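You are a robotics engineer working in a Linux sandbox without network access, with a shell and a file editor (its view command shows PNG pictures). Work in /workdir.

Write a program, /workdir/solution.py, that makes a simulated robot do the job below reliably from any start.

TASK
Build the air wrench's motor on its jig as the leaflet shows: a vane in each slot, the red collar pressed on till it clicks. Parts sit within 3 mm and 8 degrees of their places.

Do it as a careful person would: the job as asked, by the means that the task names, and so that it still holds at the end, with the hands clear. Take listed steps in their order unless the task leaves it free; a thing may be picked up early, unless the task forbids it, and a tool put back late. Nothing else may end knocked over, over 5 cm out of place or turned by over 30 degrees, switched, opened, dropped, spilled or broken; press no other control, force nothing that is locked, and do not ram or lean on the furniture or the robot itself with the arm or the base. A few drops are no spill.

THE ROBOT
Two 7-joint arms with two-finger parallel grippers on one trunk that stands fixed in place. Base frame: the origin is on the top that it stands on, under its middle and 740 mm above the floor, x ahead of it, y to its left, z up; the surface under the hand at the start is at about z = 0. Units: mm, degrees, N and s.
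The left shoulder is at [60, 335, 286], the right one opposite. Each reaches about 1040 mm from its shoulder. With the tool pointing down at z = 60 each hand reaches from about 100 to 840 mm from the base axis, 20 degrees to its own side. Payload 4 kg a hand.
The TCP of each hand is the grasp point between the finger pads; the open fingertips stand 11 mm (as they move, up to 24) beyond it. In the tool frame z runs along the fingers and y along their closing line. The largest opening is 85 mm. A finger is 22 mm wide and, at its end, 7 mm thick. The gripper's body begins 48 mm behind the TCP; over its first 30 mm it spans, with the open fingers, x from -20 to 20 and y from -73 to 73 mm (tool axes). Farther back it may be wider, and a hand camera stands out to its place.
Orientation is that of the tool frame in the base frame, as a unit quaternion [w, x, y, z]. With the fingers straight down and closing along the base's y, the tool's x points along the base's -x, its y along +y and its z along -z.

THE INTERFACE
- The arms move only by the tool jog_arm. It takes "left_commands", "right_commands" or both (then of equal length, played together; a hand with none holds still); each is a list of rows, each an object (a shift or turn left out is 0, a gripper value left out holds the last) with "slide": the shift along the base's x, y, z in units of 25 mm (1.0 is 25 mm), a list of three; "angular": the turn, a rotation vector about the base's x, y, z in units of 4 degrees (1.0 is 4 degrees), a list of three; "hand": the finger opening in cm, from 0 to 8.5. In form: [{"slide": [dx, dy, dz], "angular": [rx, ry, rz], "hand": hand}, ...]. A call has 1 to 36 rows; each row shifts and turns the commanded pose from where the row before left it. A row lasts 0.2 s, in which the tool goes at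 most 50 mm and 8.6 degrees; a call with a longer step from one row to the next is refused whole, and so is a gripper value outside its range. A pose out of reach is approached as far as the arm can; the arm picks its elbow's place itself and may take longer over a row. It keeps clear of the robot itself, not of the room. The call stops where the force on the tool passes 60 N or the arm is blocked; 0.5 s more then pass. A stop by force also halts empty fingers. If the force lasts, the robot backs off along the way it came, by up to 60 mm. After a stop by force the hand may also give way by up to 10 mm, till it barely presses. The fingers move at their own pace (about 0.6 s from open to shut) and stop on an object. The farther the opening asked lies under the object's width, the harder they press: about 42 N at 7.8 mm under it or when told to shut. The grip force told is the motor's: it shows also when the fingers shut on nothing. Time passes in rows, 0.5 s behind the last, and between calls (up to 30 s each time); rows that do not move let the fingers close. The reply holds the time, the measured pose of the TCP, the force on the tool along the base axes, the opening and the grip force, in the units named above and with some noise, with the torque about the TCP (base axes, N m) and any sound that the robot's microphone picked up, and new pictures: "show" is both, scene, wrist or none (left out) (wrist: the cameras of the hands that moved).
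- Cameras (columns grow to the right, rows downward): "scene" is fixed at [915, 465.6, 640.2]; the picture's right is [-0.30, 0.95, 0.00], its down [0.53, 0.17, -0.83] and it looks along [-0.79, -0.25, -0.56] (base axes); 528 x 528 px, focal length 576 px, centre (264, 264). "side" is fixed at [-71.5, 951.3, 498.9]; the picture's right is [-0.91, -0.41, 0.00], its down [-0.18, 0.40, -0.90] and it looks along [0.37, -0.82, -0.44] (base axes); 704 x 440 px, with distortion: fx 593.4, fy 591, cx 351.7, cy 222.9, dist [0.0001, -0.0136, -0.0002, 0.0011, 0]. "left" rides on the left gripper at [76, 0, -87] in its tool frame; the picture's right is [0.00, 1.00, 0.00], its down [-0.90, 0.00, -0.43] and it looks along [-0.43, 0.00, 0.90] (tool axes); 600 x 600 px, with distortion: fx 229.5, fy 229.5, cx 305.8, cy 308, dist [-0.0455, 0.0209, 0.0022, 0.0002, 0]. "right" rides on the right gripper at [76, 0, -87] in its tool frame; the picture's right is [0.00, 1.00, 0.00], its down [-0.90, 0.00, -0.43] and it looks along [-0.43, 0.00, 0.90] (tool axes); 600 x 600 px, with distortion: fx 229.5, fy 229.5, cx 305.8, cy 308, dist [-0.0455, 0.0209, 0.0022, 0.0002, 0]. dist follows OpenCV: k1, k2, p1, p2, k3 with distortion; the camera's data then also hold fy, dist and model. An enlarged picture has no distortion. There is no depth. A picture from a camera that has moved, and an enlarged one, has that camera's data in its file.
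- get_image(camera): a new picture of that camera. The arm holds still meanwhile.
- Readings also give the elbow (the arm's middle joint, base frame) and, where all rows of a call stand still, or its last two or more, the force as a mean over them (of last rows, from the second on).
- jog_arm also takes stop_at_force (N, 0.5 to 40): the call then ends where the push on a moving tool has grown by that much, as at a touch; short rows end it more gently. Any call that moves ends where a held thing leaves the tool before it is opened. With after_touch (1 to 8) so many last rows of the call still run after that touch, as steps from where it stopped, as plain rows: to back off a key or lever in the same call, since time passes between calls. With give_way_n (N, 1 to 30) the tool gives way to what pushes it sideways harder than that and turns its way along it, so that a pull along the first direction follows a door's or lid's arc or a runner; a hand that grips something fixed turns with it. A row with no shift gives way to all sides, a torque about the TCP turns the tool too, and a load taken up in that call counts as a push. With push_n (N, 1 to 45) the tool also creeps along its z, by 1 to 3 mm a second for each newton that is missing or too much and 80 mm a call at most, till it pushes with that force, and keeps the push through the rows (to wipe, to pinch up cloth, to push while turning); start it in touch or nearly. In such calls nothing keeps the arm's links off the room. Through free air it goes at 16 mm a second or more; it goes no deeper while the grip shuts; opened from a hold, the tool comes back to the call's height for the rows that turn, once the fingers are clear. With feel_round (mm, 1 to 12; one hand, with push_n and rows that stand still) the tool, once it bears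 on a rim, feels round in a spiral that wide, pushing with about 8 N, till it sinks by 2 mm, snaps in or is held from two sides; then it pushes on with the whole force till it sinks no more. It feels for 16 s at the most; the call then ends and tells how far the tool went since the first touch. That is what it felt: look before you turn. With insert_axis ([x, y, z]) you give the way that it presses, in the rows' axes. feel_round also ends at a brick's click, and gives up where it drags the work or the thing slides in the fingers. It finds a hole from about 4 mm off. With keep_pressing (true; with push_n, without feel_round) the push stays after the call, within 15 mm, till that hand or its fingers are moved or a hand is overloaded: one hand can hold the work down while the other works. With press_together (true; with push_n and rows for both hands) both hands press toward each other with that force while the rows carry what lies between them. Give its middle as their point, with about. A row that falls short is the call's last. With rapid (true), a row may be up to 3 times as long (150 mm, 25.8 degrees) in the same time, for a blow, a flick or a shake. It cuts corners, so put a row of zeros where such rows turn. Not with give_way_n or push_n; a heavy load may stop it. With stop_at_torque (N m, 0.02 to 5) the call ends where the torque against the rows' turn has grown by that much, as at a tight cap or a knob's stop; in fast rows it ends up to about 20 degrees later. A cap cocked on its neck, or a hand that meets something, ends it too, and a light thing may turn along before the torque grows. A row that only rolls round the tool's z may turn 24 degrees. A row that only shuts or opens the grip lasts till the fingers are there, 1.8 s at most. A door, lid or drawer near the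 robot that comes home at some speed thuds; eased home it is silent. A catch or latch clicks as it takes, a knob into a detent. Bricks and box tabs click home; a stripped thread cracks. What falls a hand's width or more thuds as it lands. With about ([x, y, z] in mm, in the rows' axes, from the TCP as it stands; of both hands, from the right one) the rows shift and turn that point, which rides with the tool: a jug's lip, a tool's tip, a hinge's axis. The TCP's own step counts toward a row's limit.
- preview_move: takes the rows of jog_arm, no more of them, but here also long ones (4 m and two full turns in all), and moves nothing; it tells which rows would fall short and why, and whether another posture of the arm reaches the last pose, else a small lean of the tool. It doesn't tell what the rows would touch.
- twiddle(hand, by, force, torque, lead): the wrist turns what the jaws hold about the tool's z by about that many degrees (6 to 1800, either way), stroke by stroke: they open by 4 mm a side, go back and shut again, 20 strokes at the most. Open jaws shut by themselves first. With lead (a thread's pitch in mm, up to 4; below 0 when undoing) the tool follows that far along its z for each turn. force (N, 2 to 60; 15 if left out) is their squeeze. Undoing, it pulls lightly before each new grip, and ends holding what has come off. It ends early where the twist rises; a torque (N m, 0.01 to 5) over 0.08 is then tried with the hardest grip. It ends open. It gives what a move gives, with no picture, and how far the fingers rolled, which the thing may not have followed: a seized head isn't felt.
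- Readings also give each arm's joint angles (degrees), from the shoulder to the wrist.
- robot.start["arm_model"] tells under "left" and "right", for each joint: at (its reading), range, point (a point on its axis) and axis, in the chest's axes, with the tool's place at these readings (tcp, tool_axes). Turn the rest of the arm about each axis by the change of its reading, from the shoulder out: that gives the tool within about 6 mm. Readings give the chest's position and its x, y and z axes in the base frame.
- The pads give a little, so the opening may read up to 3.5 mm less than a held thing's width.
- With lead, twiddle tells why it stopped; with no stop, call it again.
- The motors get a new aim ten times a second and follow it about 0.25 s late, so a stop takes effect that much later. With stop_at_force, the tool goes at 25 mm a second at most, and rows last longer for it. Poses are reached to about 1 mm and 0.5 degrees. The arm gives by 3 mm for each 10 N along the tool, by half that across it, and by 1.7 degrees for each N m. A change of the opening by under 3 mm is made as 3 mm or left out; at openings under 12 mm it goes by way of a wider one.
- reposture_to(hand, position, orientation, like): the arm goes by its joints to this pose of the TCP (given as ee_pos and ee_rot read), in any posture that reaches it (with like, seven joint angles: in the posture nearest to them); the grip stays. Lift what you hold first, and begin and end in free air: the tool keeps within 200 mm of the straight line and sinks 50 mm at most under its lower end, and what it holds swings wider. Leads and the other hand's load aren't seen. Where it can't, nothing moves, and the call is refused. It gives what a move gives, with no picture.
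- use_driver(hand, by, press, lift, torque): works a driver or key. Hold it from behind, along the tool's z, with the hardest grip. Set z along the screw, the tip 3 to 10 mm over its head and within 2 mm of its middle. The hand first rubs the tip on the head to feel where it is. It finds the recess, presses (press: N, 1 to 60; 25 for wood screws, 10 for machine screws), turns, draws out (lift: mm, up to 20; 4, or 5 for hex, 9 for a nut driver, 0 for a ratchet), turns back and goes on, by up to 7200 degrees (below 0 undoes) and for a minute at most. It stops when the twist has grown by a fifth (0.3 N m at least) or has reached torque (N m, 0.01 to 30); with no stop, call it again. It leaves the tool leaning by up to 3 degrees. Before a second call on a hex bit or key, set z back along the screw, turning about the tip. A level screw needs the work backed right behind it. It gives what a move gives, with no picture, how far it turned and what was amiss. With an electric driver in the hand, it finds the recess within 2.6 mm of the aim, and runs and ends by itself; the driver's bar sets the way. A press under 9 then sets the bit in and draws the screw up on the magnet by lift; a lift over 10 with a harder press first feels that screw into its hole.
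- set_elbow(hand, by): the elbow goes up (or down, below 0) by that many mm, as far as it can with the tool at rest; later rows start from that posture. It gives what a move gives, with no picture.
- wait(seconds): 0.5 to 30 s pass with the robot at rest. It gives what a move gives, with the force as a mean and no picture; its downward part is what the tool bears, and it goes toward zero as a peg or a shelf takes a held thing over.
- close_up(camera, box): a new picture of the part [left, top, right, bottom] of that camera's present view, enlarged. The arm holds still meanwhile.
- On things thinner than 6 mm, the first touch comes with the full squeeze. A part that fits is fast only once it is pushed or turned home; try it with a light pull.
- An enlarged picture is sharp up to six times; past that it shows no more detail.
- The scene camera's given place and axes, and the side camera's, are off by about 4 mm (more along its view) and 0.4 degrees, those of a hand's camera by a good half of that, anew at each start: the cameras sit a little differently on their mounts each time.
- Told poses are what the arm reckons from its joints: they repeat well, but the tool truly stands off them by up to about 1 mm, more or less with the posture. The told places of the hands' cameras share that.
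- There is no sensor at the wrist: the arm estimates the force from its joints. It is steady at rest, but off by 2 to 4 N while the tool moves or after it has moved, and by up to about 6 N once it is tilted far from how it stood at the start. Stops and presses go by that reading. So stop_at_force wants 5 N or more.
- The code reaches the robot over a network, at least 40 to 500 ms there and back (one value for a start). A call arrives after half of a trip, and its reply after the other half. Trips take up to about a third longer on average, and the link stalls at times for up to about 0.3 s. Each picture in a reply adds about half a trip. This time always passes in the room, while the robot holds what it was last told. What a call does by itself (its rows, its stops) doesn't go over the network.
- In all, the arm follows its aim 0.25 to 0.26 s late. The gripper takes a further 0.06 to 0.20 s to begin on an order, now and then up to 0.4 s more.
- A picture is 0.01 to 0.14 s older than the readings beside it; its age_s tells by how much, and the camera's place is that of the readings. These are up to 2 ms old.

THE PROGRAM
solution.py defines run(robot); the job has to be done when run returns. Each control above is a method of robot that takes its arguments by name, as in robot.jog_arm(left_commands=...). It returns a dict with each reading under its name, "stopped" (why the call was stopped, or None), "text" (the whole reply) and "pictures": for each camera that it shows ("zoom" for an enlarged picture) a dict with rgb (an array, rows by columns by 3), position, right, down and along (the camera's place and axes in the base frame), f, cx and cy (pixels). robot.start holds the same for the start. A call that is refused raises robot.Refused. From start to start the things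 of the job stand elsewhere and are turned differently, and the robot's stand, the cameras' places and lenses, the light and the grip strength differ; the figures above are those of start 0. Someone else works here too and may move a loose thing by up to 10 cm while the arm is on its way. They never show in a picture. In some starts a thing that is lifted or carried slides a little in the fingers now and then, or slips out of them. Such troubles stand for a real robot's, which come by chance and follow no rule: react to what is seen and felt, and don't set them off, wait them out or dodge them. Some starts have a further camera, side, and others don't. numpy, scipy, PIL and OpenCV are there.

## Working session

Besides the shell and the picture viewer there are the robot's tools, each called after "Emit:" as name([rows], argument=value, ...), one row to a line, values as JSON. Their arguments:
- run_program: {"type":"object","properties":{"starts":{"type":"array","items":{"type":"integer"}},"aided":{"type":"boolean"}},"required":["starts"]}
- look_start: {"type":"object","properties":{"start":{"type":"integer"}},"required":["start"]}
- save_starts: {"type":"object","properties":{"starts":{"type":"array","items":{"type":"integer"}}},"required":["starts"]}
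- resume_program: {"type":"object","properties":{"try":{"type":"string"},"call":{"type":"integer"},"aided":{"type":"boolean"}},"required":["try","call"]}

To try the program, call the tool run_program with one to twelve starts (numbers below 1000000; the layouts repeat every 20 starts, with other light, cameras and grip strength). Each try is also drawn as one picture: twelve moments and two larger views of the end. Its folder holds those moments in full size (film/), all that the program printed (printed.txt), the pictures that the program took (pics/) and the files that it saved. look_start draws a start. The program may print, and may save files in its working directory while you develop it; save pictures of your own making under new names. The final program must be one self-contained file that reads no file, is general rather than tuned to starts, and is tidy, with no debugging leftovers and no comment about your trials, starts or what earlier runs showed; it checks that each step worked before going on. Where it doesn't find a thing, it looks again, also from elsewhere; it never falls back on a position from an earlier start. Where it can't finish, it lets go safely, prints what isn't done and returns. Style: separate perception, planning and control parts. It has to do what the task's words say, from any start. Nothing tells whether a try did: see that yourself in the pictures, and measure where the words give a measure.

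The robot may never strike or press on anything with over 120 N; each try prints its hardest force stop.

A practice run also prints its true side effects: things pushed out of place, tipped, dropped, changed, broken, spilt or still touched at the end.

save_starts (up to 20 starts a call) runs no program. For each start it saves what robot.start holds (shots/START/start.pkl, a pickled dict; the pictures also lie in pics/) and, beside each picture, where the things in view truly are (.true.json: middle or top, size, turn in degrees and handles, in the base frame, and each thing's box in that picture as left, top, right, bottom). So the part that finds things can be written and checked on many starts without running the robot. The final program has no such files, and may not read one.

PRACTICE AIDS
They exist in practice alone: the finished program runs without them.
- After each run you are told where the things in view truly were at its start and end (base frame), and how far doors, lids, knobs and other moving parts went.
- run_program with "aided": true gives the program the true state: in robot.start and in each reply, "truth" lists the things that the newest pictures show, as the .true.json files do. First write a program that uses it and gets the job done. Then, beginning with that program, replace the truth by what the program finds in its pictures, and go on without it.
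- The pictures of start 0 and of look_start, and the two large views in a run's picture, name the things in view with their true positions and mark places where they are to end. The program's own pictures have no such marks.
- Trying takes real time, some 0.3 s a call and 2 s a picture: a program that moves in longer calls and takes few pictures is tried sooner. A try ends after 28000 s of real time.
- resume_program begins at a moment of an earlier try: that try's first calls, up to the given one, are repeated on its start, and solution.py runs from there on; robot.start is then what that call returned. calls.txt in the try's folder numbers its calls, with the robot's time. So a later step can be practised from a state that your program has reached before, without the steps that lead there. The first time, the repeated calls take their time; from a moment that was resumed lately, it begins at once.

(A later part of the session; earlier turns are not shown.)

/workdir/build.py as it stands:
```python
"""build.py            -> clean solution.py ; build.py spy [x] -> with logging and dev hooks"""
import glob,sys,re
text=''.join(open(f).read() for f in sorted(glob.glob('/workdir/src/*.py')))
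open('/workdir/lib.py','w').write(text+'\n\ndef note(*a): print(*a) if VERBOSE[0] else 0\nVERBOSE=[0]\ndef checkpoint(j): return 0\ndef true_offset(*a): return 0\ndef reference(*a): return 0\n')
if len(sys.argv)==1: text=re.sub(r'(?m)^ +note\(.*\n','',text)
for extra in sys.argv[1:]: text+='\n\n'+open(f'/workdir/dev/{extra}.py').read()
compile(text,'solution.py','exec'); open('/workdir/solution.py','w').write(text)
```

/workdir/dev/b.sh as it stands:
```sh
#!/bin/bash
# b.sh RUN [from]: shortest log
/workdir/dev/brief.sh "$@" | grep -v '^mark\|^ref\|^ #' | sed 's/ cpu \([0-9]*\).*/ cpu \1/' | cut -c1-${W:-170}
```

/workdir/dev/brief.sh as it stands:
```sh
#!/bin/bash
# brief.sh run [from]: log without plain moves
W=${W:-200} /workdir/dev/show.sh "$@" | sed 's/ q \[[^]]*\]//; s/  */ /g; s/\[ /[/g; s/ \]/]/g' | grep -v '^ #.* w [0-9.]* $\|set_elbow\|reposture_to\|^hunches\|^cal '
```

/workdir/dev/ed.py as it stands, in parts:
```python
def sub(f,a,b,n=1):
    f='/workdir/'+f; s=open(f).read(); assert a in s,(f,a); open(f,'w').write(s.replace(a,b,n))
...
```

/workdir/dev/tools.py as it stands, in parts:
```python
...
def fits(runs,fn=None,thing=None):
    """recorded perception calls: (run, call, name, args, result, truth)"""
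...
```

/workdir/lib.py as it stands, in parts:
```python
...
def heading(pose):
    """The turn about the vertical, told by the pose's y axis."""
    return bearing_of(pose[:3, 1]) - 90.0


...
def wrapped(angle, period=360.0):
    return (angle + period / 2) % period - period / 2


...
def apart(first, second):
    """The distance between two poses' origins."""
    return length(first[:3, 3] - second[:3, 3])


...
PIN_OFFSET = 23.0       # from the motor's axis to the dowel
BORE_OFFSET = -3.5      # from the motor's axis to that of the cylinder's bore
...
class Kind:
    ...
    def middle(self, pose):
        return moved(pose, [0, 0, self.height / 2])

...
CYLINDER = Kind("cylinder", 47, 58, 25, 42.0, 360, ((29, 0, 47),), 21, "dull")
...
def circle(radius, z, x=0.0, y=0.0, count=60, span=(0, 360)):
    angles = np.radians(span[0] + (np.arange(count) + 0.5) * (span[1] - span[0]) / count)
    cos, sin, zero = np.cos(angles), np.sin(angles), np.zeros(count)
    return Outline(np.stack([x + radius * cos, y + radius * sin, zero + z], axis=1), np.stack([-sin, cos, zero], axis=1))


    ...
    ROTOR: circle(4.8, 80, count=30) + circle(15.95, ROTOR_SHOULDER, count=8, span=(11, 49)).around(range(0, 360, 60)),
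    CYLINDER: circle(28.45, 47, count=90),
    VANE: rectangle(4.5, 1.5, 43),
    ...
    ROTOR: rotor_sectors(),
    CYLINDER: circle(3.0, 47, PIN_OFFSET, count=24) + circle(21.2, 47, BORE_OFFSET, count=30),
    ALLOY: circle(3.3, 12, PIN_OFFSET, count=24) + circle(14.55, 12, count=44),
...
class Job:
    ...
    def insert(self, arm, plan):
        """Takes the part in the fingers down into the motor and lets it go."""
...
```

```bash
cd /workdir && cat src/42_job.py
```

```text
# ======================================================================================
# Control: the job
# ======================================================================================

class Job:
    TRIES = 20
    NUDGES = ((0, 0), (0, 0), (0.7, 0), (-0.7, 0), (0, 0.7), (0, -0.7))    # in the tool's x and y, after each miss
    PAST_GATE = 4.5
    LEEWAY = 1.8          # how far from its seat a part may end
    PRESSING_FORCE = 50.0
    SHAFT_GAP = 15.5      # the opening with which the fingers press beside the shaft

    def __init__(self, robot):
        self.crew = Crew(robot)
        self.bench, self.scout = self.crew.bench, Scout(self.crew)
        # What went wrong with the present part: bad tool poses, counts of mishaps, and where it was lost.
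        self.shunned, self.misses, self.last_seen = [], Counter(), None

    def do(self):
        self.scout.survey()
        for part in self.bench.parts:
            self.build_in(part)

    def build_in(self, part):
        self.shunned, self.misses = [], Counter()
        for arm in self.crew.arms.values():
            arm.clicked = False
        for _ in range(self.TRIES):
            note("==", part.kind.name, part.angle, checkpoint(self))
            try:
                if part.pose is None:
                    self.find(part)
                if not part.inserted:
                    self.bring(part)
                if part.inserted:
                    self.secure(self.crew.arms[self.crew.busy], part)
                    part.built = True
                    return
            except Setback as setback:
                print(f"{part.kind.name}: {setback}")
                note("SETBACK", setback)
                self.take_stock(part)
        raise Unfinished(f"the {part.kind.name} won't go in")

    def lose(self, part, where):
        part.pose, part.inserted, self.last_seen = None, False, origin(where)
        self.misses["lost"] += 1

    def find(self, part):
        """Looks for a part that is lost. A push fit may turn out to be started in its seat."""
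        self.scout.search(self.last_seen, fell=self.misses["slip"] > 0 or self.misses["lost"] > 1)
        part.inserted = (part.kind.pressed and not part.fallen and self.bench.off_seat(part, part.pose) < 2.5
                         and part.pose[2, 3] < mouth_of(part.kind) - 2)

    def take_stock(self, part):
        """After a setback: if the part has left the fingers, makes out where to look for it first."""
        arm = self.crew.holder()
        if arm is None or arm.grips(arm.load_width):
            return
        where, arm.load = arm.pose @ arm.held, None
        self.misses["slip"] += 1
        if self.bench.off_seat(part, where) < 5 and not part.kind.pressed:
            part.pose, part.inserted = where, True
        elif part.fallen or apart(where, part.pose) > 30:
            self.lose(part, where)
        arm.grip(arm.load_width + RELEASE_GAP)

    @contextmanager
    def making_for(self, arm, tool):
        """If the moves in this block don't get through, the tool pose isn't planned for again."""
        try:
            yield
        except Setback:
            if arm.load is None or arm.grips(arm.load_width):
                self.shunned.append((arm.side, tool))
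            raise

    def planner(self, part, arm=None):
        reaches = self.crew.reaches if arm is None else {arm.side: arm.reach}
        return Planner(self.bench, part, reaches, self.crew.busy, self.shunned)

    def plan_onward(self, arm, to_motor):
        """The best way on for the part as it sits in the fingers, or None."""
        return self.planner(arm.load, arm).from_hand(Grasp(arm.pose @ arm.held, arm.held, arm.load_width), to_motor)

    def bring(self, part):
        """Takes the part into the motor or, if it can't go there as it is held, to where it can be taken better."""
        arm = self.crew.holder() or self.take(part)
        ready = part.kind is DOWEL or (not part.fallen and self.misses["gate"] < 3)
        plan = self.plan_onward(arm, to_motor=True) if ready else None
        if plan is None:
            self.put_down(arm)
            self.misses["gate"] = 0
        else:
            self.insert(arm, plan)

    def secure(self, arm, part):
        """Presses the part home if it is a push fit, and makes sure that it sits as it should."""
        there = not part.kind.pressed or self.press_home(arm, part)
        pose = self.scout.check_seat(arm, part, fell=self.misses["slip"] > 0) if there else None
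        if pose is None:
            self.lose(part, self.bench.seat(part))
            raise Setback("it isn't in the motor")
        part.pose = pose
        if pose[2, 3] > part.kind.seat + self.LEEWAY or tilt_of(pose) > 3:
            part.inserted, part.pose = False, upright(origin(pose), heading(pose))
            raise Setback("it stands proud")

    def take(self, part):
        """Picks the part up, if possible so that it can go straight into the motor. Gives the arm that has it."""
        plan = self.planner(part).from_bench()
        if plan is None:
            self.shunned = []
            self.lose(part, part.pose)
            raise Setback("there is no way to take it")
        note("plan", plan.side, round(plan.cost, 1), "lean", round(180 - tilt_of(plan.grasp.tool)), round(180 - tilt_of(plan.place)), "width", plan.grasp.width, plan.opening, "goal", origin(plan.goal), round(tilt_of(plan.goal)))
        arm, grasp = self.crew.use(plan.side), plan.grasp
        with self.making_for(arm, grasp.tool):
            self.crew.travel(arm, hover_over(part.kind, grasp, plan.opening), plan.opening)
            lift = straight(arm.aim, raised(grasp.tool, TRAVEL_HEIGHT + 5), 35)
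            if not (self.crew.could_carry(arm, part, plan) if part.fallen else arm.can_follow(lift)):
                raise Setback("the arm couldn't carry it from there")
        if not part.fallen:
            grasp = replace(grasp, pose=self.scout.confirm(arm, part))
            if grasp.pose is None:
                self.lose(part, part.pose)
                raise Setback("it isn't where it was")
        part.pose = grasp.pose
        with self.making_for(arm, grasp.tool):
            self.close_on(arm, part, grasp, plan.opening)
        arm.load, arm.held, arm.load_width = part, grasp.held.copy(), grasp.width
        arm.held[[0, 2], 3] = (inverse(arm.pose) @ part.pose)[[0, 2], 3]
        note("ref", reference(self, arm))
        arm.rise(arm.shape().at(arm.aim).bottom + 20)
        return arm

    def close_on(self, arm, part, grasp, opening):
        """Comes down around the part and shuts the fingers. For a thin one they first feel for what it lies on."""
        tool, thin = grasp.tool, part.fallen and part.kind in (DOWEL, VANE)
        advance = gripper_shape(opening).at(tool).bottom - gripper_shape(grasp.width).at(tool).bottom    # as they shut
        near, lowest = raised(tool, 3), raised(tool, -(advance + 2.5) * thin)
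        arm.glide(raised(hover_over(part.kind, grasp, opening), 6 - HOVER))
        touched = not arm.feel_along(straight(arm.aim, near, 4) + straight(near, lowest, 1))
        if touched or thin:
            note("touch", touched, "at", arm.pose[2, 3] - tool[2, 3], "advance", advance)
            if arm.pose[2, 3] > tool[2, 3] + 1.5:
                self.lose(part, part.pose)
                raise Setback("the fingers met something on their way down")
            arm.jog([raised(arm.pose, advance + 0.3)])
        arm.grip(0)
        if not arm.grips(grasp.width):
            arm.grip(opening)
            self.lose(part, part.pose)
            raise Setback("the fingers didn't close on it")

    def put_down(self, arm):
        """Puts the part on a free spot of the bench, upright if possible, to be taken anew."""
        part, plan = arm.load, self.plan_onward(arm, to_motor=False)
        if plan is None:
            raise Unfinished(f"there is no place to put the {part.kind.name} down")
        note("put down", origin(plan.goal), round(tilt_of(plan.goal)), "lean", round(180 - tilt_of(plan.place)))
        with self.making_for(arm, plan.place):
            self.crew.travel(arm, raised(plan.place, 14))
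        self.lower(arm, raised(plan.goal, -5))
        note("lowered", origin(arm.pose @ arm.held), origin(plan.goal))
        self.let_go(arm, upright(origin(plan.goal), heading(plan.goal)))
        if tilt_of(plan.goal) > 3:
            self.lose(part, plan.goal)

    def insert(self, arm, plan):
        """Takes the part in the fingers down into the motor and lets it go."""
        part, kind = arm.load, arm.load.kind
        with self.making_for(arm, plan.place):
            self.crew.travel(arm, lookout(self.bench, arm.reach, kind, plan.goal, arm.held))
        self.scout.check_hold(arm)
        plan = self.plan_onward(arm, to_motor=True)
        if plan is None:
            raise Setback("it has slid too far in the fingers")
        goal = plan.goal
        way = gates(self.bench, part, goal, {mark: self.scout.sight(arm, mark) for mark in MARKS[kind]})
        arm.glide(raised(way[0], (arm.aim @ arm.held)[2, 3] - way[0][2, 3]) @ inverse(arm.held), 20)
        for number, gate in enumerate(way):
            self.pass_gate(arm, number, gate, goal[2, 3])
        last = raised(way[-1], goal[2, 3] - way[-1][2, 3])
        self.set_down(arm, last, 1.5 if goal[2, 3] < kind.seat + 1 else 0.0)
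        part.inserted = True

    def lower(self, arm, pose):
        """Takes the part in the fingers down to this pose, unless it touches; a push fit, as far as a light push takes it."""
        tool, force = pose @ inverse(arm.held), Arm.TOUCH * (1 + arm.load.kind.pressed)
        if arm.aim[2, 3] > tool[2, 3] + 0.3:
            sideways = length((origin(tool) - origin(arm.aim))[:2])
            near = blend(tool, arm.aim, min(1.0, 3.0 / apart(tool, arm.aim)))
            arm.feel_along(straight(arm.aim, near, 1.5 if sideways > 1.5 else 4) + straight(near, tool, 0.8), force)

    def pass_gate(self, arm, name, gate, lowest):
        """Takes the part through one narrow place, and makes sure that it is through."""
        nudge = self.NUDGES[self.misses[name] % len(self.NUDGES)]
        gate = shift(*(nudge[0] * direction(heading(arm.aim) + 180) + nudge[1] * direction(heading(arm.aim) + 90))) @ gate
        above, last = (arm.aim @ arm.held)[2, 3] - gate[2, 3], gate[2, 3] - lowest < self.PAST_GATE
        # It lines up early, for the dowel is loose in its hole and easiest to set upright from high up.
        for height in [above - 8] * int(above > 13) + [2] + [-self.PAST_GATE] * (not last):
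            self.lower(arm, raised(gate, height))
        if not last and self.highest_edge(arm) > gate[2, 3] - 1.8:
            self.misses.update([name, "gate"])
            self.draw_out(arm)
            raise Setback("it didn't go in")

    def highest_edge(self, arm):
        """The height of the held part's underside. A wide one swings in the fingers before anything is felt."""
        if arm.load.kind.period != 360 and not arm.load.fallen:
            return (arm.pose @ arm.held)[2, 3]
        pose = self.scout.check_hold(arm)
        return pose[2, 3] + min(PIN_OFFSET, arm.load.kind.width / 2) * np.sin(np.radians(tilt_of(pose)))

    def set_down(self, arm, pose, beyond):
        """Lowers the part to this pose, or up to beyond it till it touches, and lets it go."""
        self.lower(arm, raised(pose, -beyond))
        note("lowered", origin(arm.pose @ arm.held), origin(pose))
        if not arm.load.kind.pressed and self.highest_edge(arm) > pose[2, 3] + 1.5:
            arm.feel_round()
            note("felt", origin(arm.pose @ arm.held), origin(pose))
            if self.highest_edge(arm) > pose[2, 3] + 1.5:
                self.misses["gate"] += 1
                self.draw_out(arm)
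                raise Setback("it sticks on its way down")
        self.let_go(arm, pose)

    def let_go(self, arm, pose):
        arm.load.pose, arm.load = pose, None
        arm.grip(arm.load_width + RELEASE_GAP)
        arm.rise(TRAVEL_HEIGHT)

    def draw_out(self, arm):
        """Sets the part upright and lifts it clear."""
        pose = arm.aim @ arm.held
        level = upright(origin(pose) + [0, 0, 3], heading(pose))
        arm.follow(straight(arm.aim, level @ inverse(arm.held), 1))
        arm.rise(TRAVEL_HEIGHT - 6)

    def press_home(self, arm, part):
        """Presses a part down to its seat with the fingertips. Tells whether they found it started there."""
        kind = part.kind
        opening = 0.0 if kind is DOWEL else self.SHAFT_GAP
        home = pressing_pose(self.bench, part, opening, arm.reach, arm.aim @ turn(z=70 * self.misses["press"]))
        self.crew.travel(arm, raised(home, TRAVEL_HEIGHT - kind.top), opening)
        if kind is not DOWEL:
            home[:2, 3] = self.scout.sight(arm, "shaft")[:2, 3]
        arm.glide(raised(home, TRAVEL_HEIGHT - 4 - kind.top))
        touched = not arm.feel_along(straight(arm.aim, raised(home, -3), 1.5))
        note("touch", arm.pose[2, 3] - home[2, 3])
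        started = touched and kind.seat + arm.pose[2, 3] - home[2, 3] < mouth_of(kind) - 0.7
        lowest = home[2, 3] - 3
        proud = arm.press(self.PRESSING_FORCE, lowest, lowest if kind is COLLAR else home[2, 3] + 1) - home[2, 3] if started else -3
        note("pressed", proud, arm.clicked)
        arm.rise(TRAVEL_HEIGHT)
        if proud > self.LEEWAY or (kind is COLLAR and started and not arm.clicked):
            self.misses["press"] += 1
            raise Setback("it isn't home yet")
        return proud > -3

    def clear(self):
        """Takes the hands away, after putting down what they still hold."""
        arm = self.crew.holder()
        if arm is not None:
            try:
                self.put_down(arm)
            except (Setback, Unfinished) as reason:
                print(f"Setting it down where it is: {reason}.")
        if arm is not None and arm.load is not None:
            arm.feel_along(straight(arm.aim, raised(arm.aim, -arm.shape().at(arm.aim).bottom), 4))
            self.let_go(arm, arm.pose @ arm.held)
        for arm in self.crew.arms.values():
            if not arm.parked:
                self.crew.park(arm)


def run(robot):
    job = Job(robot)
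    for step in (job.do, job.clear):
        try:
            step()
        except (Unfinished, Setback, robot.Refused) as reason:
            print(f"Stopped: {reason}.")
    left = [part.kind.name for part in job.bench.parts if not part.built]
    print("Not built in: " + ", ".join(left) + "." if left else "The motor is built.")
```

```bash
cd /workdir && cat dev/tools.py dev/ed.py dev/fallen_test.py && cat dev/spy.py dev/slip.py dev/resume.py && ls runs | tail -20
```

```text
import sys,json,glob,time; sys.path.insert(0,'/workdir')
from lib import *
np.set_printoptions(precision=2,suppress=True,linewidth=170)
def pic(f):
    d=json.load(open(f.replace('.png','.json'))); d['rgb']=cv2.imread(f)[:,:,::-1].copy(); return d
def draw(view,outline,pose,im=None,col=(0,255,0)):
    im=view.rgb[:,:,::-1].copy() if im is None else im
    for p in outline.in_picture(view,pose)[0]: cv2.circle(im,tuple(np.round((p-.5)*8).astype(int)),8,col,-1,cv2.LINE_AA,3)
    return im
def sheet(ims,cols,size=400,out='/workdir/v/a.png'):
    ims=[cv2.resize(i,(size,size),interpolation=cv2.INTER_AREA) for i in ims]; ims+=[ims[0]*0]*(-len(ims)%cols)
    cv2.imwrite(out,np.vstack([np.hstack(ims[i:i+cols]) for i in range(0,len(ims),cols)]))
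def truth(s):
    T={}
    for f in glob.glob(f'/workdir/shots/{s%20}/pics/*.true.json'):
        for t in json.load(open(f))['things']: T[t['name']]=t
    d=T['long dowel']; jig=upright([*d['centre'][:2],0],d['yaw']+90)@shift(-70,-150)
    return T,jig
def ortho(v,P,z,half,res=.2):
    gx=np.arange(-half[0],half[0],res)+res/2; gy=np.arange(-half[1],half[1],res)+res/2
    X,Y=np.meshgrid(gx,gy); pts=moved(P,np.dstack([X,Y,X*0+z]))
    return View.sample(v.rgb,v.project(pts))[:,:,::-1].copy()
def shapefit(views,poses,build,p0,names,free=(0,1,5),win=(.9,.5,.35),show=None):
    """joint fit of shape parameters and per-view pose"""
    n=len(p0); k=len(free); x=np.r_[p0,np.zeros(k*len(views))]
    def P(x,i):
        m=np.zeros(6); m[list(free)]=x[n+k*i:n+k*i+k]; return poses[i]@screw(m)
    for w in win:
        E=[]
        for i,v in enumerate(views):
            o=build(*x[:n]); px,nm=o.in_picture(v,P(x,i)); sc=v.pixels_per_mm(moved(P(x,i),o.points[0])); off,wt=edge_offsets(v,px,nm,max(2,w*sc)); E.append((px+off[:,None]*nm,nm,wt,sc))
        def err(x):
            o=build(*x[:n]); return np.concatenate([((v.project(moved(P(x,i),o.points))-e[0])*e[1]).sum(1)*e[2]/e[3]/.08 for i,(v,e) in enumerate(zip(views,E))]+[(x-np.r_[p0,np.zeros(k*len(views))])/2])
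        x=least_squares(err,x,loss='cauchy').x
    print(dict(zip(names.split(),np.round(x[:n],2).tolist()))); o=build(*x[:n])
    for i,v in enumerate(views): print('  ',origin(P(x,i)),round(heading(P(x,i)),1),round(support(v,o,P(x,i),.25),2))
    return [draw(v,o,P(x,i)) for i,v in enumerate(views)]
import pickle
def at_state(run,call,side,picture):
    """view, tool pose, state for a picture taken after this checkpoint"""
    folder=glob.glob(f'/workdir/runs/{run}*')[0]
    st=pickle.load(open(f'{folder}/state_{call:04d}.pkl','rb')); d,load,corr,mat=st['arms'][side]
    v=View(pic(f'{folder}/pics/{picture:03d}_zoom.png'),corr,mat)
    class R: pass
    r=R(); r.start=pickle.load(open(st['start'],'rb')); arm=Arm(r,side)
    return v,v.told@inverse(arm.camera.mount),st
def crop(im,view,point,half,size=600):
    c=view.project(np.array(point)); h=half*view.pixels_per_mm(point); s=size/(2*h)
    return cv2.warpAffine(im,np.array([[s,0,size/2-s*(c[0]-.5)],[0,s,size/2-s*(c[1]-.5)]]),(size,size),flags=cv2.INTER_CUBIC)
def big(view,items,point,half,size=600,gamma=1):
    """enlarged crop with outlines drawn afterwards; items = (outline,pose,colour)"""
    im=(255*(view.rgb[:,:,::-1]/255.)**gamma).astype(np.uint8)
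    im=crop(im,view,point,half,size); c=view.project(np.array(point)); s=size/(2*half*view.pixels_per_mm(point))
    for o,pose,col in items:
        for p in o.in_picture(view,pose)[0]: cv2.circle(im,tuple(np.round(((p-c)*s+size/2)*8).astype(int)),12,col,-1,cv2.LINE_AA,3)
    return im

KINDS={k.name:k for k in (DOWEL,BRONZE,ROTOR,CYLINDER,VANE,ALLOY,BEARING,COLLAR)}
def _real(x):
    if isinstance(x,list): return [_real(e) for e in x]
    if isinstance(x,tuple) and x and isinstance(x[0],str):
        if x[0]=='view': v=View(pic(x[1]),x[2],x[3]); v.file=x[1]; return v
        if x[0]=='kind': return KINDS[x[1]]
        if x[0]=='shape': return Shape(x[1],x[2],x[3],[np.zeros((1,3))])
        if x[0]=='hunch': return Hunch(_real(x[1]),x[2],x[-1])
        if x[0]=='evidence': return Evidence(_real(x[1]),_real(x[2]),[(_real(s),c) for s,c in x[3]],x[4])
    if isinstance(x,tuple) and x==LOOSE: return LOOSE
    return x
def fits(runs,fn=None,thing=None):
    """recorded perception calls: (run, call, name, args, result, truth)"""
    for f in sorted(glob.glob(f'/workdir/runs/{runs}*/fits.pkl')):
        with open(f,'rb') as s:
            while True:
                try: name,n,args,res,tr=pickle.load(s)
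                except EOFError: break
                t=args[1][1] if args[1][0]=='hunch' else args[1]; t=t if isinstance(t,str) else t[1]
                if (fn is None or name==fn) and (thing is None or t.startswith(thing)): yield f.split('/')[-2],n,name,_real(args),res,tr
def sub(f,a,b,n=1):
    f='/workdir/'+f; s=open(f).read(); assert a in s,(f,a); open(f,'w').write(s.replace(a,b,n))
def between(f,start,end,new):
    f='/workdir/'+f; s=open(f).read(); a=s.index(start); b=s.index(end,a) if end else len(s); open(f,'w').write(s[:a]+new+s[b:])
import sys; sys.path.insert(0,'/workdir/dev')
from tools import *
ims=[]
for run,n,name,args,res,tr in fits(sys.argv[1],'find_fallen',sys.argv[2] if len(sys.argv)>2 else None):
    ev,kind,around=args; t0=time.time()
    pose,fit=find_fallen(*args); p=settled(kind,pose,[e.view for e in ev],[POLE_SHAPE])
    T=[t for t in tr or [] if kind.name.split()[0] in t['name'] and not (kind is ROTOR and 'bearing' in t['name'])]
    t=min(T,key=lambda t:length(t['centre']-kind.middle(p))) if T else None
    print(run,n,kind.name,'fit %.2f (was %.2f)'%(fit,res[1]),'raw tilt %.1f'%tilt_of(pose),'mid',kind.middle(p),'tilt %.1f dir %.1f'%(tilt_of(p),bearing_of(p[:3,2])),'ylevel %.2f'%p[2,1],'| true',t and (t['centre'],t['tilt'],t['yaw']),'%.1fs'%(time.time()-t0))
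    for e in (ev+ev)[:3]:
        im=e.view.rgb[:,:,::-1].copy()
        for o in part_shape(kind).at(p).outlines: cv2.polylines(im,[cv2.convexHull(np.int32(e.view.project(o)*8))],True,(0,255,0) if fit>.4 else (0,0,255),1,cv2.LINE_AA,3)
        ims.append(im)
sheet(ims[-36:],6 if len(ims)<19 else 9,330 if len(ims)<19 else 220)
import os as _os, json as _json, pickle as _pickle, glob as _glob, time as _time
np.set_printoptions(precision=2, suppress=True, linewidth=200)
_LOG = open("log.txt", "a")
def say(*a):
    print(*[round(float(x), 2) if isinstance(x, (float, np.floating)) else x for x in a], file=_LOG, flush=True)
note = say
_SPY = [None]
def checkpoint(job):
    spy = _SPY[0]
    state = dict(fixtures=job.bench.fixtures, parts=[(p.pose, None, p.built, p.inserted) for p in job.bench.parts], busy=job.crew.busy, last_seen=job.last_seen, misses=job.misses,
                 start={k: v for k, v in spy.start.items() if k != "truth"}, arms={})
    for side, arm in job.crew.arms.items():
        d = {k: v for k, v in arm.__dict__.items() if k not in ("robot", "camera", "reach", "load")}
        state["arms"][side] = (d, None if arm.load is None else job.bench.parts.index(arm.load), arm.camera.correction, arm.camera.latest.mat)
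    if spy.saved_start: state["start"] = spy.saved_start
    else:
        import os; _pickle.dump(state["start"], open("start.pkl", "wb")); state["start"] = spy.saved_start = os.path.abspath("start.pkl")
    _pickle.dump(state, open(f"state_{spy.n:04d}.pkl", "wb"))
    jig = job.bench.jig
    near = " ".join("%s(%.0f,%.0f,%.0f y%.0f t%.0f)" % (t['name'].split()[-1][:3] if 'plate' not in t['name'] else t['name'][:3], *moved(inverse(jig), t['centre']), wrapped(t['yaw'] + 90 - heading(jig)), t['tilt']) for t in getattr(spy, "last_truth", []) if np.hypot(*(np.array(t['centre']) - origin(jig))[:2]) < 40)
    return f"@{spy.n} cpu {_time.process_time():.0f} {near}"
def revive(robot, folder, call):
    state = _pickle.load(open(_glob.glob(f"/workdir/runs/{folder}*")[0] + f"/state_{call:04d}.pkl", "rb"))
    robot.start = _pickle.load(open(state["start"], "rb")); robot.n = call; robot.saved_start = state["start"]
    job = Job(robot); job.bench.fixtures = state["fixtures"]; job.crew.busy = state["busy"]; job.last_seen = state["last_seen"]; job.old_misses = state.get("misses")
    for p, s in zip(job.bench.parts, state["parts"]): p.pose, _, p.built, p.inserted = (*s, s[2])[:4]
    for side, (d, load, correction, mat) in state["arms"].items():
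        arm = job.crew.arms[side]; arm.__dict__.update(d); arm.load = None if load is None else job.bench.parts[load]
        arm.camera.correction = correction; arm.camera.latest.mat = mat
    return job
class Spy:
    def __init__(self, robot):
        self._r, self.start, self.n, self.saved_start = robot, robot.start, 0, None
        self.Refused = robot.Refused
        self.note(robot.start); _SPY[0] = self
    def note(self, reply):
        if reply.get("truth"):
            self.last_truth = reply["truth"]["things"] if isinstance(reply["truth"], dict) else reply["truth"]
    def __getattr__(self, name):
        def call(**kw):
            try: reply = getattr(self._r, name)(**kw)
            except self.Refused as e: say("  REFUSED", name, e); raise
            self.n += 1
            self.note(reply)
            for cam, p in (reply.get("pictures") or {}).items(): p["file"] = _os.path.abspath(max(_glob.glob(f"pics/*_{cam}.png"), key=lambda f: int(f[5:].split("_")[0])))
            side = "left" if "left_commands" in kw else "right"
            if name == "jog_arm":
                rows = kw[f"{side}_commands"]
                extra = [l for l in reply["text"].split("\n") if not l.startswith(("stopped", "left_", "right_", "t:", "chest", "left joints", "right joints"))]
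                say(f"  #{self.n} t{reply['t']} {side[0]} n{len(rows)}", {k: v for k, v in kw.items() if "commands" not in k} or "", rows[0].get("hand", ""),
                    reply[f"{side}_ee_pos"], "F", reply[f"{side}_wrist_force"], "g", reply[f"{side}_grasp_force"], "w", reply[f"{side}_gripper_width"],
                    "q", np.round(reply[f"{side}_joint angles"]).astype(int).tolist(), (reply["stopped"] or "").replace("the force on the tool changed by as much as was asked; the commanded pose now lies on the row's line, as far along as the tool got","TOUCH"), extra or "")
            elif name == "preview_move":
                say(f"  #{self.n} preview", reply["text"][:300]) if "fall short" in reply["text"] else 0
            elif "hand" in kw:
                h=kw["hand"]; say(f"  #{self.n} t{reply['t']} {name}", kw.get("by",""), reply[f"{h}_ee_pos"], "q", np.round(reply[f"{h}_joint angles"]).astype(int).tolist(), reply["stopped"] or "")
            else:
                say(f"  #{self.n} {name}", sorted(_glob.glob("pics/*.png"))[-1:])
            return reply
        return call
_plain_run = run
def run(robot):
    _plain_run(Spy(robot))

def true_offset(kind, pose, tool):
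    """true middle minus measured middle, in tool axes, and the true tilt"""
    middle = origin(pose @ shift(z=kind.height / 2))
    found = [t for t in getattr(_SPY[0], "last_truth", []) if kind.name.split()[0] in t["name"] and not (kind is ROTOR and "bearing" in t["name"])]
    if not found: return None
    t = min(found, key=lambda t: length(t["centre"] - middle))
    return np.round((t["centre"] - middle) @ tool[:3, :3], 1).tolist(), t["tilt"]


def reference(job, arm):
    kind = arm.load.kind
    return None
    middle, radius = part_shape(kind).at(arm.pose @ arm.held).ball
    held, fit = measure_held(arm.camera.close(middle, min(2 * radius + 25, 100)), kind, arm.pose, arm.held, arm.opening)
    return origin(held) - origin(arm.held), rotation_vector(held @ inverse(arm.held)), round(float(fit), 2)

_view_init = View.__init__
def _init(self, picture, correction, mat=None):
    _view_init(self, picture, correction, mat); self.source = (picture.get("file"), correction, self.mat)
View.__init__ = _init
def _plain(x):
    if isinstance(x, View): return ("view", *x.source)
    if isinstance(x, Kind): return ("kind", x.name)
    if isinstance(x, Shape): return ("shape", x.frames, x.halves, x.rounds)
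    if isinstance(x, Hunch): return ("hunch", _plain(x.thing), x.pose, x.score)
    if isinstance(x, Evidence): return ('evidence', _plain(x.view), _plain(x.kind), [(_plain(s), c) for s, c in x.scenery], len(x.votes))
    if isinstance(x, list): return [_plain(each) for each in x]
    return x
_REC = open("fits.pkl", "ab"); _DEPTH = [0]
def _recorded(function):
    def call(*args):
        _DEPTH[0] += 1
        try: result = function(*args)
        finally: _DEPTH[0] -= 1
        if not _DEPTH[0]:
            _pickle.dump((function.__name__, _SPY[0].n, [_plain(a) for a in args], result, getattr(_SPY[0], "last_truth", None)), _REC); _REC.flush()
        return result
    return call
measure_held, measure_built, find_fallen, recognise = map(_recorded, (measure_held, measure_built, find_fallen, recognise))
_ev_init, _ev_suspects = Evidence.__init__, Evidence.suspects
def _einit(self, view, kind, scenery, cells=150):
    _ev_init(self, view, kind, scenery, cells); self.scenery = scenery
def suspects(evidence, kind): return _ev_suspects(evidence)
suspects = _recorded(suspects)
Evidence.__init__, Evidence.suspects = _einit, lambda self: suspects(self, self.kind)
_measure = measure
def _measure5(view, thing, guess, reach, turns, screens, freedom): return _measure(view, thing, guess, reach, turns, screens, freedom)
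_measure5.__name__ = "measure"
_measure5 = _recorded(_measure5)
def measure(view, thing, guess, reach, turns, screens=(), freedom=FLAT): return _measure5(view, thing, guess, reach, turns, screens, freedom)


_SLIP = dict(left=None, plan=[], had=[])
_plain_jog, _plain_take = Arm.jog, Job.take
def _take(self, part):
    arm = _plain_take(self, part)
    _SLIP["job"] = self
    _SLIP["left"] = _SLIP["plan"].pop(0) if _SLIP["plan"] and part not in _SLIP["had"] else None
    _SLIP["had"].append(part)
    return arm
def _jog(self, poses, opening=None, **options):
    """practice only: lets go when the load's path has come within so many mm of the end of its way"""
    if self.load is not None and _SLIP["left"] is not None:
        seat = _SLIP["job"].bench.seat(self.load)
        where, amount = _SLIP["left"]
        for k, pose in enumerate(poses):
            p = origin(pose @ self.held); off = length((p - origin(seat))[:2])
            if (where == "far" and off < amount) or (where == "over" and off < 3 and p[2] < amount) or (where == "up" and p[2] > amount):
                _SLIP["left"] = None
                load, self.load = self.load, None
                _plain_jog(self, poses[:k + 1], opening, **options)
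                _plain_jog(self, [self.aim], self.opening + 4); _plain_jog(self, [self.aim], 0)
                self.load = load
                self.robot.get_image(camera="scene"); a = self.robot.last_truth; self.robot.get_image(camera=self.side)
                jig = _SLIP["job"].bench.jig
                seen = {tuple(t["centre"]): t for t in a + self.robot.last_truth if load.kind.name.split()[0] in t["name"]}
                note("== INJECTED", load.kind.name, where, amount, "from", moved(inverse(jig), p).round(), "->", [(moved(inverse(jig), c).round().astype(int).tolist(), t["tilt"]) for c, t in seen.items() if not (abs(c[2] - 30) < 1.5 and t["tilt"] < 5)])
                raise Setback("it slipped out of the fingers")
    return _plain_jog(self, poses, opening, **options)
Arm.jog, Job.take = _jog, _take
def run(robot):
    folder, call = open("/workdir/dev/at.txt").read().split()
    job = revive(Spy(robot), folder, int(call))
    job.scout.survey = lambda: None
    todo = [p for p in job.bench.parts if not p.built]
    try:
        for part in todo[:STOP_AFTER]:
            job.build_in(part)
        if STOP_AFTER >= len(todo): job.clear()
    except (Unfinished, Setback) as reason: print("Stopped", reason)
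027_start4
028_start4
029_start4
030_start4
031_start4
032_start1
033_start1
034_start1
035_start3
035_start5
035_start6
035_start7
035_start8
035_start9
036_start10
036_start11
036_start12
036_start13
036_start14
036_start18
```

```bash
cd /workdir && python3 - <<'E'
import sys; sys.path.insert(0,'dev')
from ed import *
sub('src/22_edges.py','CYLINDER: circle(28.45, 47, count=90)','CYLINDER: circle(28.6, 47, count=90)')
sub('src/22_edges.py','CYLINDER: circle(3.0, 47, PIN_OFFSET, count=24) + circle(21.2, 47, BORE_OFFSET, count=30)','CYLINDER: circle(2.9, 47, PIN_OFFSET - 0.2, count=24) + circle(20.15, 47, BORE_OFFSET, count=44)')
E
python3 build.py spy
cat > dev/regress.py <<'E'
import sys; sys.path.insert(0,'/workdir/dev')
from tools import *
import lib, collections
S=collections.defaultdict(list)
for run,n,name,args,res,tr in fits(sys.argv[1],None,sys.argv[2] if len(sys.argv)>2 else None):
    if name not in ('measure','measure_held','measure_built'): continue
    pose,fit=getattr(lib,name)(*args)
    th=getattr(args[1],'name',args[1])
    S[name,th].append((fit,res[1],apart(pose,res[0]),run,n))
for k,v in sorted(S.items()):
    a=np.array([x[:3] for x in v]); g=a[:,1]>.5
    print(k,len(v),'good: now min %.2f med %.2f (was %.2f %.2f) moved max %.2f'%(a[g,0].min(),np.median(a[g,0]),a[g,1].min(),np.median(a[g,1]),a[g,2].max()),[(x[3][4:],x[4],round(x[0],2),round(x[1],2)) for x in v if min(x[:2])<.58])
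E
time python3 dev/regress.py '03[56]'
```

```text
('measure', 'alloy end plate') 6 good: now min 0.78 med 0.92 (was 0.80 0.91) moved max 0.01 []
('measure', 'bearing') 10 good: now min 0.71 med 0.99 (was 0.71 0.99) moved max 0.01 []
('measure', 'bronze end plate') 12 good: now min 0.63 med 0.89 (was 0.62 0.89) moved max 0.02 []
('measure', 'collar') 5 good: now min 0.89 med 0.98 (was 0.94 0.98) moved max 0.01 []
('measure', 'cylinder') 32 good: now min 0.07 med 0.56 (was 0.57 0.71) moved max 0.78 [('start11', 217, 0.22, 0.62), ('start11', 255, 0.23, 0.61), ('start11', 274, 0.07, 0.73), ('start11', 328, 0.14, 0.7), ('start11', 396, 0.13, 0.72), ('start11', 453, 0.17, 0.64), ('start14', 184, 0.16, 0.14), ('start14', 217, 0.15, 0.16), ('start14', 252, 0.21, 0.2), ('start14', 285, 0.13, 0.24), ('start14', 318, 0.1, 0.15), ('start14', 351, 0.14, 0.23), ('start14', 385, 0.0, 0.0), ('start14', 418, 0.16, 0.31), ('start14', 452, 0.0, 0.0), ('start18', 662, 0.01, 0.08), ('start18', 748, 0.19, 0.57), ('start18', 799, 0.06, 0.42), ('start18', 839, 0.23, 0.65), ('start18', 894, 0.15, 0.71), ('start18', 942, 0.14, 0.44), ('start18', 976, 0.19, 0.73)]
('measure', 'dowel') 50 good: now min 1.00 med 1.00 (was 1.00 1.00) moved max 0.00 []
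('measure', 'jig') 114 good: now min 0.81 med 0.96 (was 0.81 0.96) moved max 0.02 [('start5', 47, 0.4, 0.47)]
('measure', 'plate') 32 good: now min 0.91 med 1.00 (was 0.91 1.00) moved max 0.00 []
('measure', 'rotor') 81 good: now min 0.24 med 0.99 (was 0.54 0.99) moved max 5.49 [('start18', 150, 0.31, 0.59), ('start18', 229, 0.24, 0.54), ('start18', 288, 0.18, 0.44), ('start18', 315, 0.18, 0.46), ('start18', 342, 0.18, 0.37), ('start18', 377, 0.19, 0.43), ('start18', 572, 0.42, 0.57)]
('measure', 'shaft') 41 good: now min 0.69 med 0.93 (was 0.73 0.93) moved max 0.33 []
('measure', 'vane') 44 good: now min 0.92 med 1.00 (was 0.99 1.00) moved max 0.23 []
('measure_built', 'alloy end plate') 6 good: now min 0.97 med 0.99 (was 0.97 1.00) moved max 0.14 []
('measure_built', 'bearing') 5 good: now min 0.97 med 0.98 (was 0.98 0.98) moved max 0.00 []
('measure_built', 'bronze end plate') 10 good: now min 0.89 med 1.00 (was 0.89 1.00) moved max 0.11 []
('measure_built', 'collar') 5 good: now min 0.81 med 0.94 (was 0.92 0.95) moved max 0.01 []
('measure_built', 'cylinder') 7 good: now min 0.96 med 0.97 (was 0.86 0.87) moved max 1.72 []
('measure_built', 'dowel') 11 good: now min 1.00 med 1.00 (was 1.00 1.00) moved max 0.00 []
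('measure_built', 'rotor') 10 good: now min 0.55 med 1.00 (was 0.63 1.00) moved max 0.06 [('start18', 588, 0.55, 0.63)]
('measure_built', 'vane') 49 good: now min 0.66 med 1.00 (was 0.65 1.00) moved max 1.01 []
('measure_held', 'alloy end plate') 24 good: now min 0.91 med 0.97 (was 0.91 0.98) moved max 0.01 []
('measure_held', 'bearing') 20 good: now min 0.93 med 0.98 (was 0.93 0.97) moved max 0.01 []
('measure_held', 'bronze end plate') 33 good: now min 0.65 med 0.85 (was 0.65 0.86) moved max 0.03 []
('measure_held', 'collar') 5 good: now min 0.93 med 0.97 (was 0.96 0.98) moved max 0.02 []
('measure_held', 'cylinder') 68 good: now min 0.51 med 0.68 (was 0.80 0.86) moved max 1.18 [('start11', 335, 0.52, 0.86), ('start11', 343, 0.55, 0.87), ('start11', 403, 0.51, 0.86), ('start18', 985, 0.52, 0.84)]
('measure_held', 'dowel') 11 good: now min 0.93 med 0.97 (was 0.95 0.97) moved max 0.01 []
('measure_held', 'rotor') 10 good: now min 0.76 med 0.95 (was 0.86 0.94) moved max 0.01 []
('measure_held', 'vane') 42 good: now min 1.00 med 1.00 (was 1.00 1.00) moved max 0.00 []
real	2m58.978s
user	3m0.147s
sys	0m6.041s
```

```bash
cd /workdir && cat > /tmp/t.py <<'E'
import sys; sys.path.insert(0,'/workdir/dev')
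from tools import *
import lib
ims=[]
for run,n,name,args,res,tr in fits('03[56]',None,'cyl'):
    if name not in ('measure','measure_held','measure_built'): continue
    pose,fit=getattr(lib,name)(*args)
    if name=='measure_held': pose=args[2]@pose
    T=[t for t in tr or [] if 'cylinder' in t['name']]
    t=T[0] if T else None
    print(run[4:],n,name[8:],'%.2f (%.2f)'%(fit,res[1]),'head %.0f'%heading(pose),t and ((t['centre']-CYLINDER.middle(pose)).round(1),t['tilt'],round(wrapped(t['yaw']+90))))
E
python3 /tmp/t.py | awk 'NR<=75'
```

```text
start3 155  0.96 (0.80) head -140 (array([0.2, 0.3, 0.5]), 0, -140)
start3 164 held 0.89 (0.97) head -1 (array([ 0.7, -0.8,  0.4]), 0, -1)
start3 172 held 0.89 (0.95) head -2 (array([-0. ,  0.3,  1. ]), 0, -2)
start3 175 held 0.94 (0.95) head -2 (array([1. , 0.4, 1.2]), 0, -2)
start3 179 held 0.91 (0.89) head -1 (array([ 0.2, -0.7,  0.6]), 1, -2)
start3 181 held 0.89 (0.88) head -1 (array([ 0.6, -0.2,  1.8]), 0, -1)
start3 185 built 0.96 (0.87) head -1 (array([ 0.4, -1.4,  0.5]), 0, -1)
start5 165  0.97 (0.72) head -104 (array([-2.4, -0.2,  0.5]), 0, -104)
start5 173 held 0.93 (0.95) head -3 (array([-0.9,  0.2,  0.6]), 0, -2)
start5 181 held 0.94 (0.93) head -2 (array([-0.3,  0.8,  1.6]), 0, -2)
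start5 185 held 0.92 (0.93) head -2 (array([-1.1,  0.4,  1.1]), 0, -2)
start5 189 held 0.89 (0.83) head -1 (array([-1. ,  0.7,  1. ]), 0, -2)
start5 191 held 0.84 (0.93) head 2 (array([-1. ,  0.3,  1.3]), 0, 0)
start5 194 built 0.97 (0.90) head 1 (array([-0.7, -0.4,  0.5]), 0, 0)
start6 147  0.91 (0.79) head -80 (array([-0.1, -0.1,  0.5]), 0, -81)
start6 155 held 0.97 (0.96) head -1 (array([ 0.1, -0. ,  0.5]), 0, -1)
start6 163 held 0.93 (0.96) head -1 (array([0.2, 0. , 1.6]), 0, -1)
start6 166 held 0.90 (0.95) head -1 (array([-0.4,  0.6,  1. ]), 0, -1)
start6 170 held 0.83 (0.82) head 1 (array([0.5, 0.4, 2.1]), 0, -1)
start6 173 built 0.97 (0.87) head -0 (array([ 0.5, -0.6,  0.4]), 0, -1)
start7 150  0.91 (0.70) head -165 (array([-0.6,  0.4,  0.5]), 0, -165)
start7 157 held 0.98 (0.86) head -5 (array([0.6, 0.1, 0.5]), 0, -5)
start7 165 held 0.96 (0.87) head -0 (array([0.1, 0. , 1.1]), 1, 0)
start7 168 held 0.96 (0.87) head -0 (array([0.3, 0.1, 0.7]), 1, 0)
start7 172 held 0.93 (0.84) head -0 (array([ 0.1, -0.5,  1.4]), 0, 0)
start7 175 built 0.98 (0.88) head -0 (array([-0.1, -0.4,  0. ]), 0, 0)
start9 148  1.00 (0.72) head -262 (array([ 1.1, -0.1,  0.5]), 0, 98)
start9 156 held 0.87 (0.87) head -0 (array([ 0.1, -1.2,  0.5]), 0, 0)
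start9 164 held 0.97 (0.88) head -0 (array([0.1, 0.1, 0.6]), 1, 0)
start9 167 held 0.94 (0.86) head -0 (array([0.2, 0.1, 1.5]), 1, 0)
start9 171 held 0.94 (0.85) head 0 (array([ 0.8, -0.5,  1.4]), 0, 0)
start9 174 built 0.98 (0.86) head 1 (array([ 0.9, -1.4,  0.2]), 0, 0)
start10 157  0.97 (0.73) head 35 (array([-0.1,  1.2,  0.5]), 0, 35)
start10 164 held 0.93 (0.98) head 1 (array([0.1, 0.3, 0.7]), 0, 0)
start10 172 held 0.81 (0.94) head 0 (array([0.5, 0. , 0.7]), 0, 1)
start10 175 held 0.87 (0.98) head 0 (array([ 0.3, -0.2,  0.8]), 0, 1)
start10 179 held 0.86 (0.96) head 0 (array([ 1. , -0.2,  0.8]), 1, 1)
start10 181 held 0.89 (0.97) head 2 (array([ 0.2, -0.1,  1.7]), 0, 1)
start10 185 built 0.96 (0.90) head 1 (array([0.4, 1.1, 0.5]), 0, 2)
start11 173  0.97 (0.66) head -178 (array([ 0.4, -1.1,  0.5]), 0, -178)
start11 217  0.22 (0.62) head -236 (array([-4.6, -4.5,  5.4]), 90, 120)
start11 255  0.23 (0.61) head -234 (array([-0.7, -0.6,  0.4]), 180, 127)
start11 263 held 0.67 (0.84) head 2 (array([ 0. , -0.6,  0.6]), 180, 10)
start11 274  0.07 (0.73) head -2 (array([ 0. , -0.6,  0.4]), 180, 5)
start11 281 held 0.66 (0.85) head 0 (array([ 0.3, -0.1,  1.2]), 180, 11)
start11 289 held 0.64 (0.85) head -2 (array([0.1, 0. , 1.1]), 179, 11)
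start11 294 held 0.63 (0.83) head -2 (array([-0.1, -0.1,  1.1]), 179, 10)
start11 302 held 0.69 (0.88) head 4 (array([ 0.2, -0.3,  0.9]), 179, 12)
start11 307 held 0.62 (0.80) head 1 (array([-0.7,  0.9,  1.8]), 179, 10)
start11 315 held 0.64 (0.85) head 4 (array([-0.7, -0.3,  1. ]), 178, 9)
start11 328  0.14 (0.70) head 2 (array([-0.6, -0.7,  0.3]), 180, 9)
start11 335 held 0.52 (0.86) head 0 (array([ 0.2, -0.9,  0.3]), 180, 11)
start11 343 held 0.55 (0.87) head 1 (array([ 0.3, -0.3,  0.5]), 179, 11)
start11 349 held 0.62 (0.80) head -2 (array([0. , 0.1, 1. ]), 179, 13)
start11 357 held 0.63 (0.83) head -0 (array([-0.3,  0.3,  1.6]), 179, 13)
start11 360 held 0.67 (0.87) head 9 (array([-0.2, -0.5,  0.9]), 180, 11)
start11 365 held 0.66 (0.83) head 1 (array([-0.4, -0.2,  1.1]), 179, 11)
start11 373 held 0.62 (0.85) head -2 (array([-0.5,  0.6,  0.8]), 178, 11)
start11 376 held 0.68 (0.86) head 3 (array([-0.6, -0.3,  1.3]), 179, 15)
start11 380 held 0.69 (0.88) head 1 (array([0.1, 0.4, 1.9]), 180, 15)
start11 382 held 0.70 (0.89) head -1 (array([ 0.2, -0.2,  1.6]), 179, 15)
start11 396  0.13 (0.72) head 1 (array([ 0.2, -1.4,  0.5]), 180, 12)
start11 403 held 0.51 (0.86) head -0 (array([ 0.2, -0.7,  0.3]), 180, 14)
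start11 411 held 0.64 (0.83) head -2 (array([ 0.2, -0.4,  1.4]), 179, 13)
start11 414 held 0.66 (0.85) head 11 (array([ 0.3, -0.6,  0.6]), 179, 12)
start11 419 held 0.66 (0.85) head 0 (array([-0.1, -0.4,  0.7]), 179, 11)
start11 427 held 0.66 (0.84) head 9 (array([-0.3,  0.2,  0.3]), 179, 10)
start11 432 held 0.62 (0.81) head 1 (array([-0.3,  0.1,  0.9]), 179, 10)
start11 440 held 0.65 (0.87) head 2 (array([-0.1,  0.2,  0.4]), 179, 8)
start11 453  0.17 (0.64) head 32 (array([-0.3, -0.3,  0.5]), 180, 37)
start11 460 held 0.65 (0.84) head -2 (array([0.1, 0.5, 1.3]), 179, 9)
start11 468 held 0.64 (0.85) head -2 (array([ 0.2, -0.2,  0.9]), 179, 10)
start11 473 held 0.65 (0.88) head -0 (array([0.1, 0.7, 1. ]), 179, 14)
start11 481 held 0.60 (0.87) head 2 (array([-0.2,  0.1,  1.3]), 179, 15)
start13 174  0.99 (0.77) head 31 (array([-0.5,  0.7,  0.5]), 0, 31)
```

```bash
cd /workdir && for s in 11 14 18; do echo "--- $s"; W=200 dev/b.sh 036_start$s | awk '/== cylinder/{f=1} f' | grep -v "^hunches\|^hold\|^lowered" | head -16; done
```

```text
--- 11
== cylinder 0.0 @168 cpu 11
plan left 3.1 lean 0 0 width 58 72.0 goal [294.62 160.48 42.] 0
confirm [428.6 181.17 0.] -178.5 was [428.82 180.84 0.] -176.64 fit 0.66 colours 1.0
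SETBACK it slipped out of the fingers
== cylinder 0.0 @180 cpu 12
suspects [('cylin',[366.0,202.0,0.0])]
inspect cylinder [366.42 201.5 0.] -> [378.85 192.7 29.] axis [-0.41 0.91 0.] y [0.91 0.41 -0.] fit 0.68 true ([3.2,2.3,-5.0],0)
plan right 10.1 lean 55 35 width 58 72.0 goal [373.33 -79.94 0.] 0
put down [375.71 -79.38 0.1] 0 lean 35
== cylinder 0.0 @212 cpu 18
plan right 4.5 lean 0 0 width 58 72.0 goal [294.99 160.36 42.] 0
confirm [372.6 -85.97 0.1] -237.54 was [375.71 -79.38 0.1] -239.84 fit 0.62 colours 1.0
SETBACK the fingers didn't close on it
== cylinder 0.0 @221 cpu 19
suspects [('cylin',[353.0,-112.0,-0.0])]
inspect cylinder [352.87 -111.89 -0.] -> [358.63 -107.34 29.] axis [-0.89 0.46 0.] y [0.46 0.89 -0.] fit 0.66 true ([1.4,-1.7,-0.0],90)
--- 14
== cylinder 0.0 @138 cpu 9
plan right 2.4 lean 0 0 width 58 72.0 goal [244.79 9.94 42.] 0
confirm [359.92 -33.37 0.] 42.62 was [360.54 -33.46 0.] 44.41 fit 0.69 colours 1.0
SETBACK it slipped out of the fingers
== cylinder 0.0 @150 cpu 9
suspects [('cylin',[330.0,-41.0,-0.0])]
inspect cylinder [330.45 -41.23 -0.] -> [317.69 -34.74 29.] axis [0.29 -0.96 0.] y [-0.96 -0.29 0.] fit 0.5 true ([2.3,-0.3,-5.0],0)
plan right 5.1 lean 45 45 width 58 72.0 goal [323.74 -150.58 0.] 0
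put down [323.73 -150.58 0.01] 0 lean 45
== cylinder 0.0 @179 cpu 16
plan right 3.8 lean 0 0 width 58 72.0 goal [244.79 9.94 42.] 0
confirm [330.45 -148.84 0.01] -256.86 was [323.73 -150.58 0.01] 89.62 fit 0.14 colours 0.22
SETBACK it isn't where it was
== cylinder 0.0 @184 cpu 16
suspects [('cylin',[362.0,-160.0,-0.0])]
inspect cylinder [362.43 -160.48 -0.] -> [361.19 -155.74 29.] axis [-0. -1. -0.] y [-1. 0. 0.] fit 0.73 true ([-0.2,-0.3,0.0],90)
--- 18
== cylinder 0.0 @588 cpu 115
plan right 15.4 lean 20 20 width 58 72.0 goal [294.48 159.53 42.] 0
confirm [60.44 221.97 0.] -261.3 was [61.5 222.4 0.] -263.52 fit 0.67 colours 1.0
SETBACK it slipped out of the fingers
== cylinder 0.0 @600 cpu 116
suspects [('cylin',[201.0,104.0,0.0])]
inspect cylinder [200.89 104.05 0.] -> [213.79 114.44 29.] axis [0.91 -0.41 -0.] y [-0.41 -0.91 0.] fit 0.5 true ([-3.8,-2.4,-5.0],0)
plan right 29.3 lean 10 10 width 58 72.0 goal [362.37 -20.25 29.] 90
put down [362.37 -20.25 29.] 90 lean 10
== cylinder 0.0 @628 cpu 122
suspects [('cylin',[373.0,-55.0,0.0]),('cylin',[643.0,-537.0,-0.0]),('cylin',[644.0,-409.0,0.0])]
inspect cylinder [372.73 -54.6 0.] -> [370.18 -36.59 29.] axis [0.17 -0.98 0.] y [-0.98 -0.17 -0.] fit 0.47 true ([2.8,-1.4,-5.0],0)
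plan right 4.4 lean 45 45 width 58 72.0 goal [374.08 -40.63 0.] 0
put down [374.09 -40.62 0.01] 0 lean 45
== cylinder 0.0 @657 cpu 129
plan right 4.5 lean 0 0 width 58 72.0 goal [294.48 159.53 42.] 0
```

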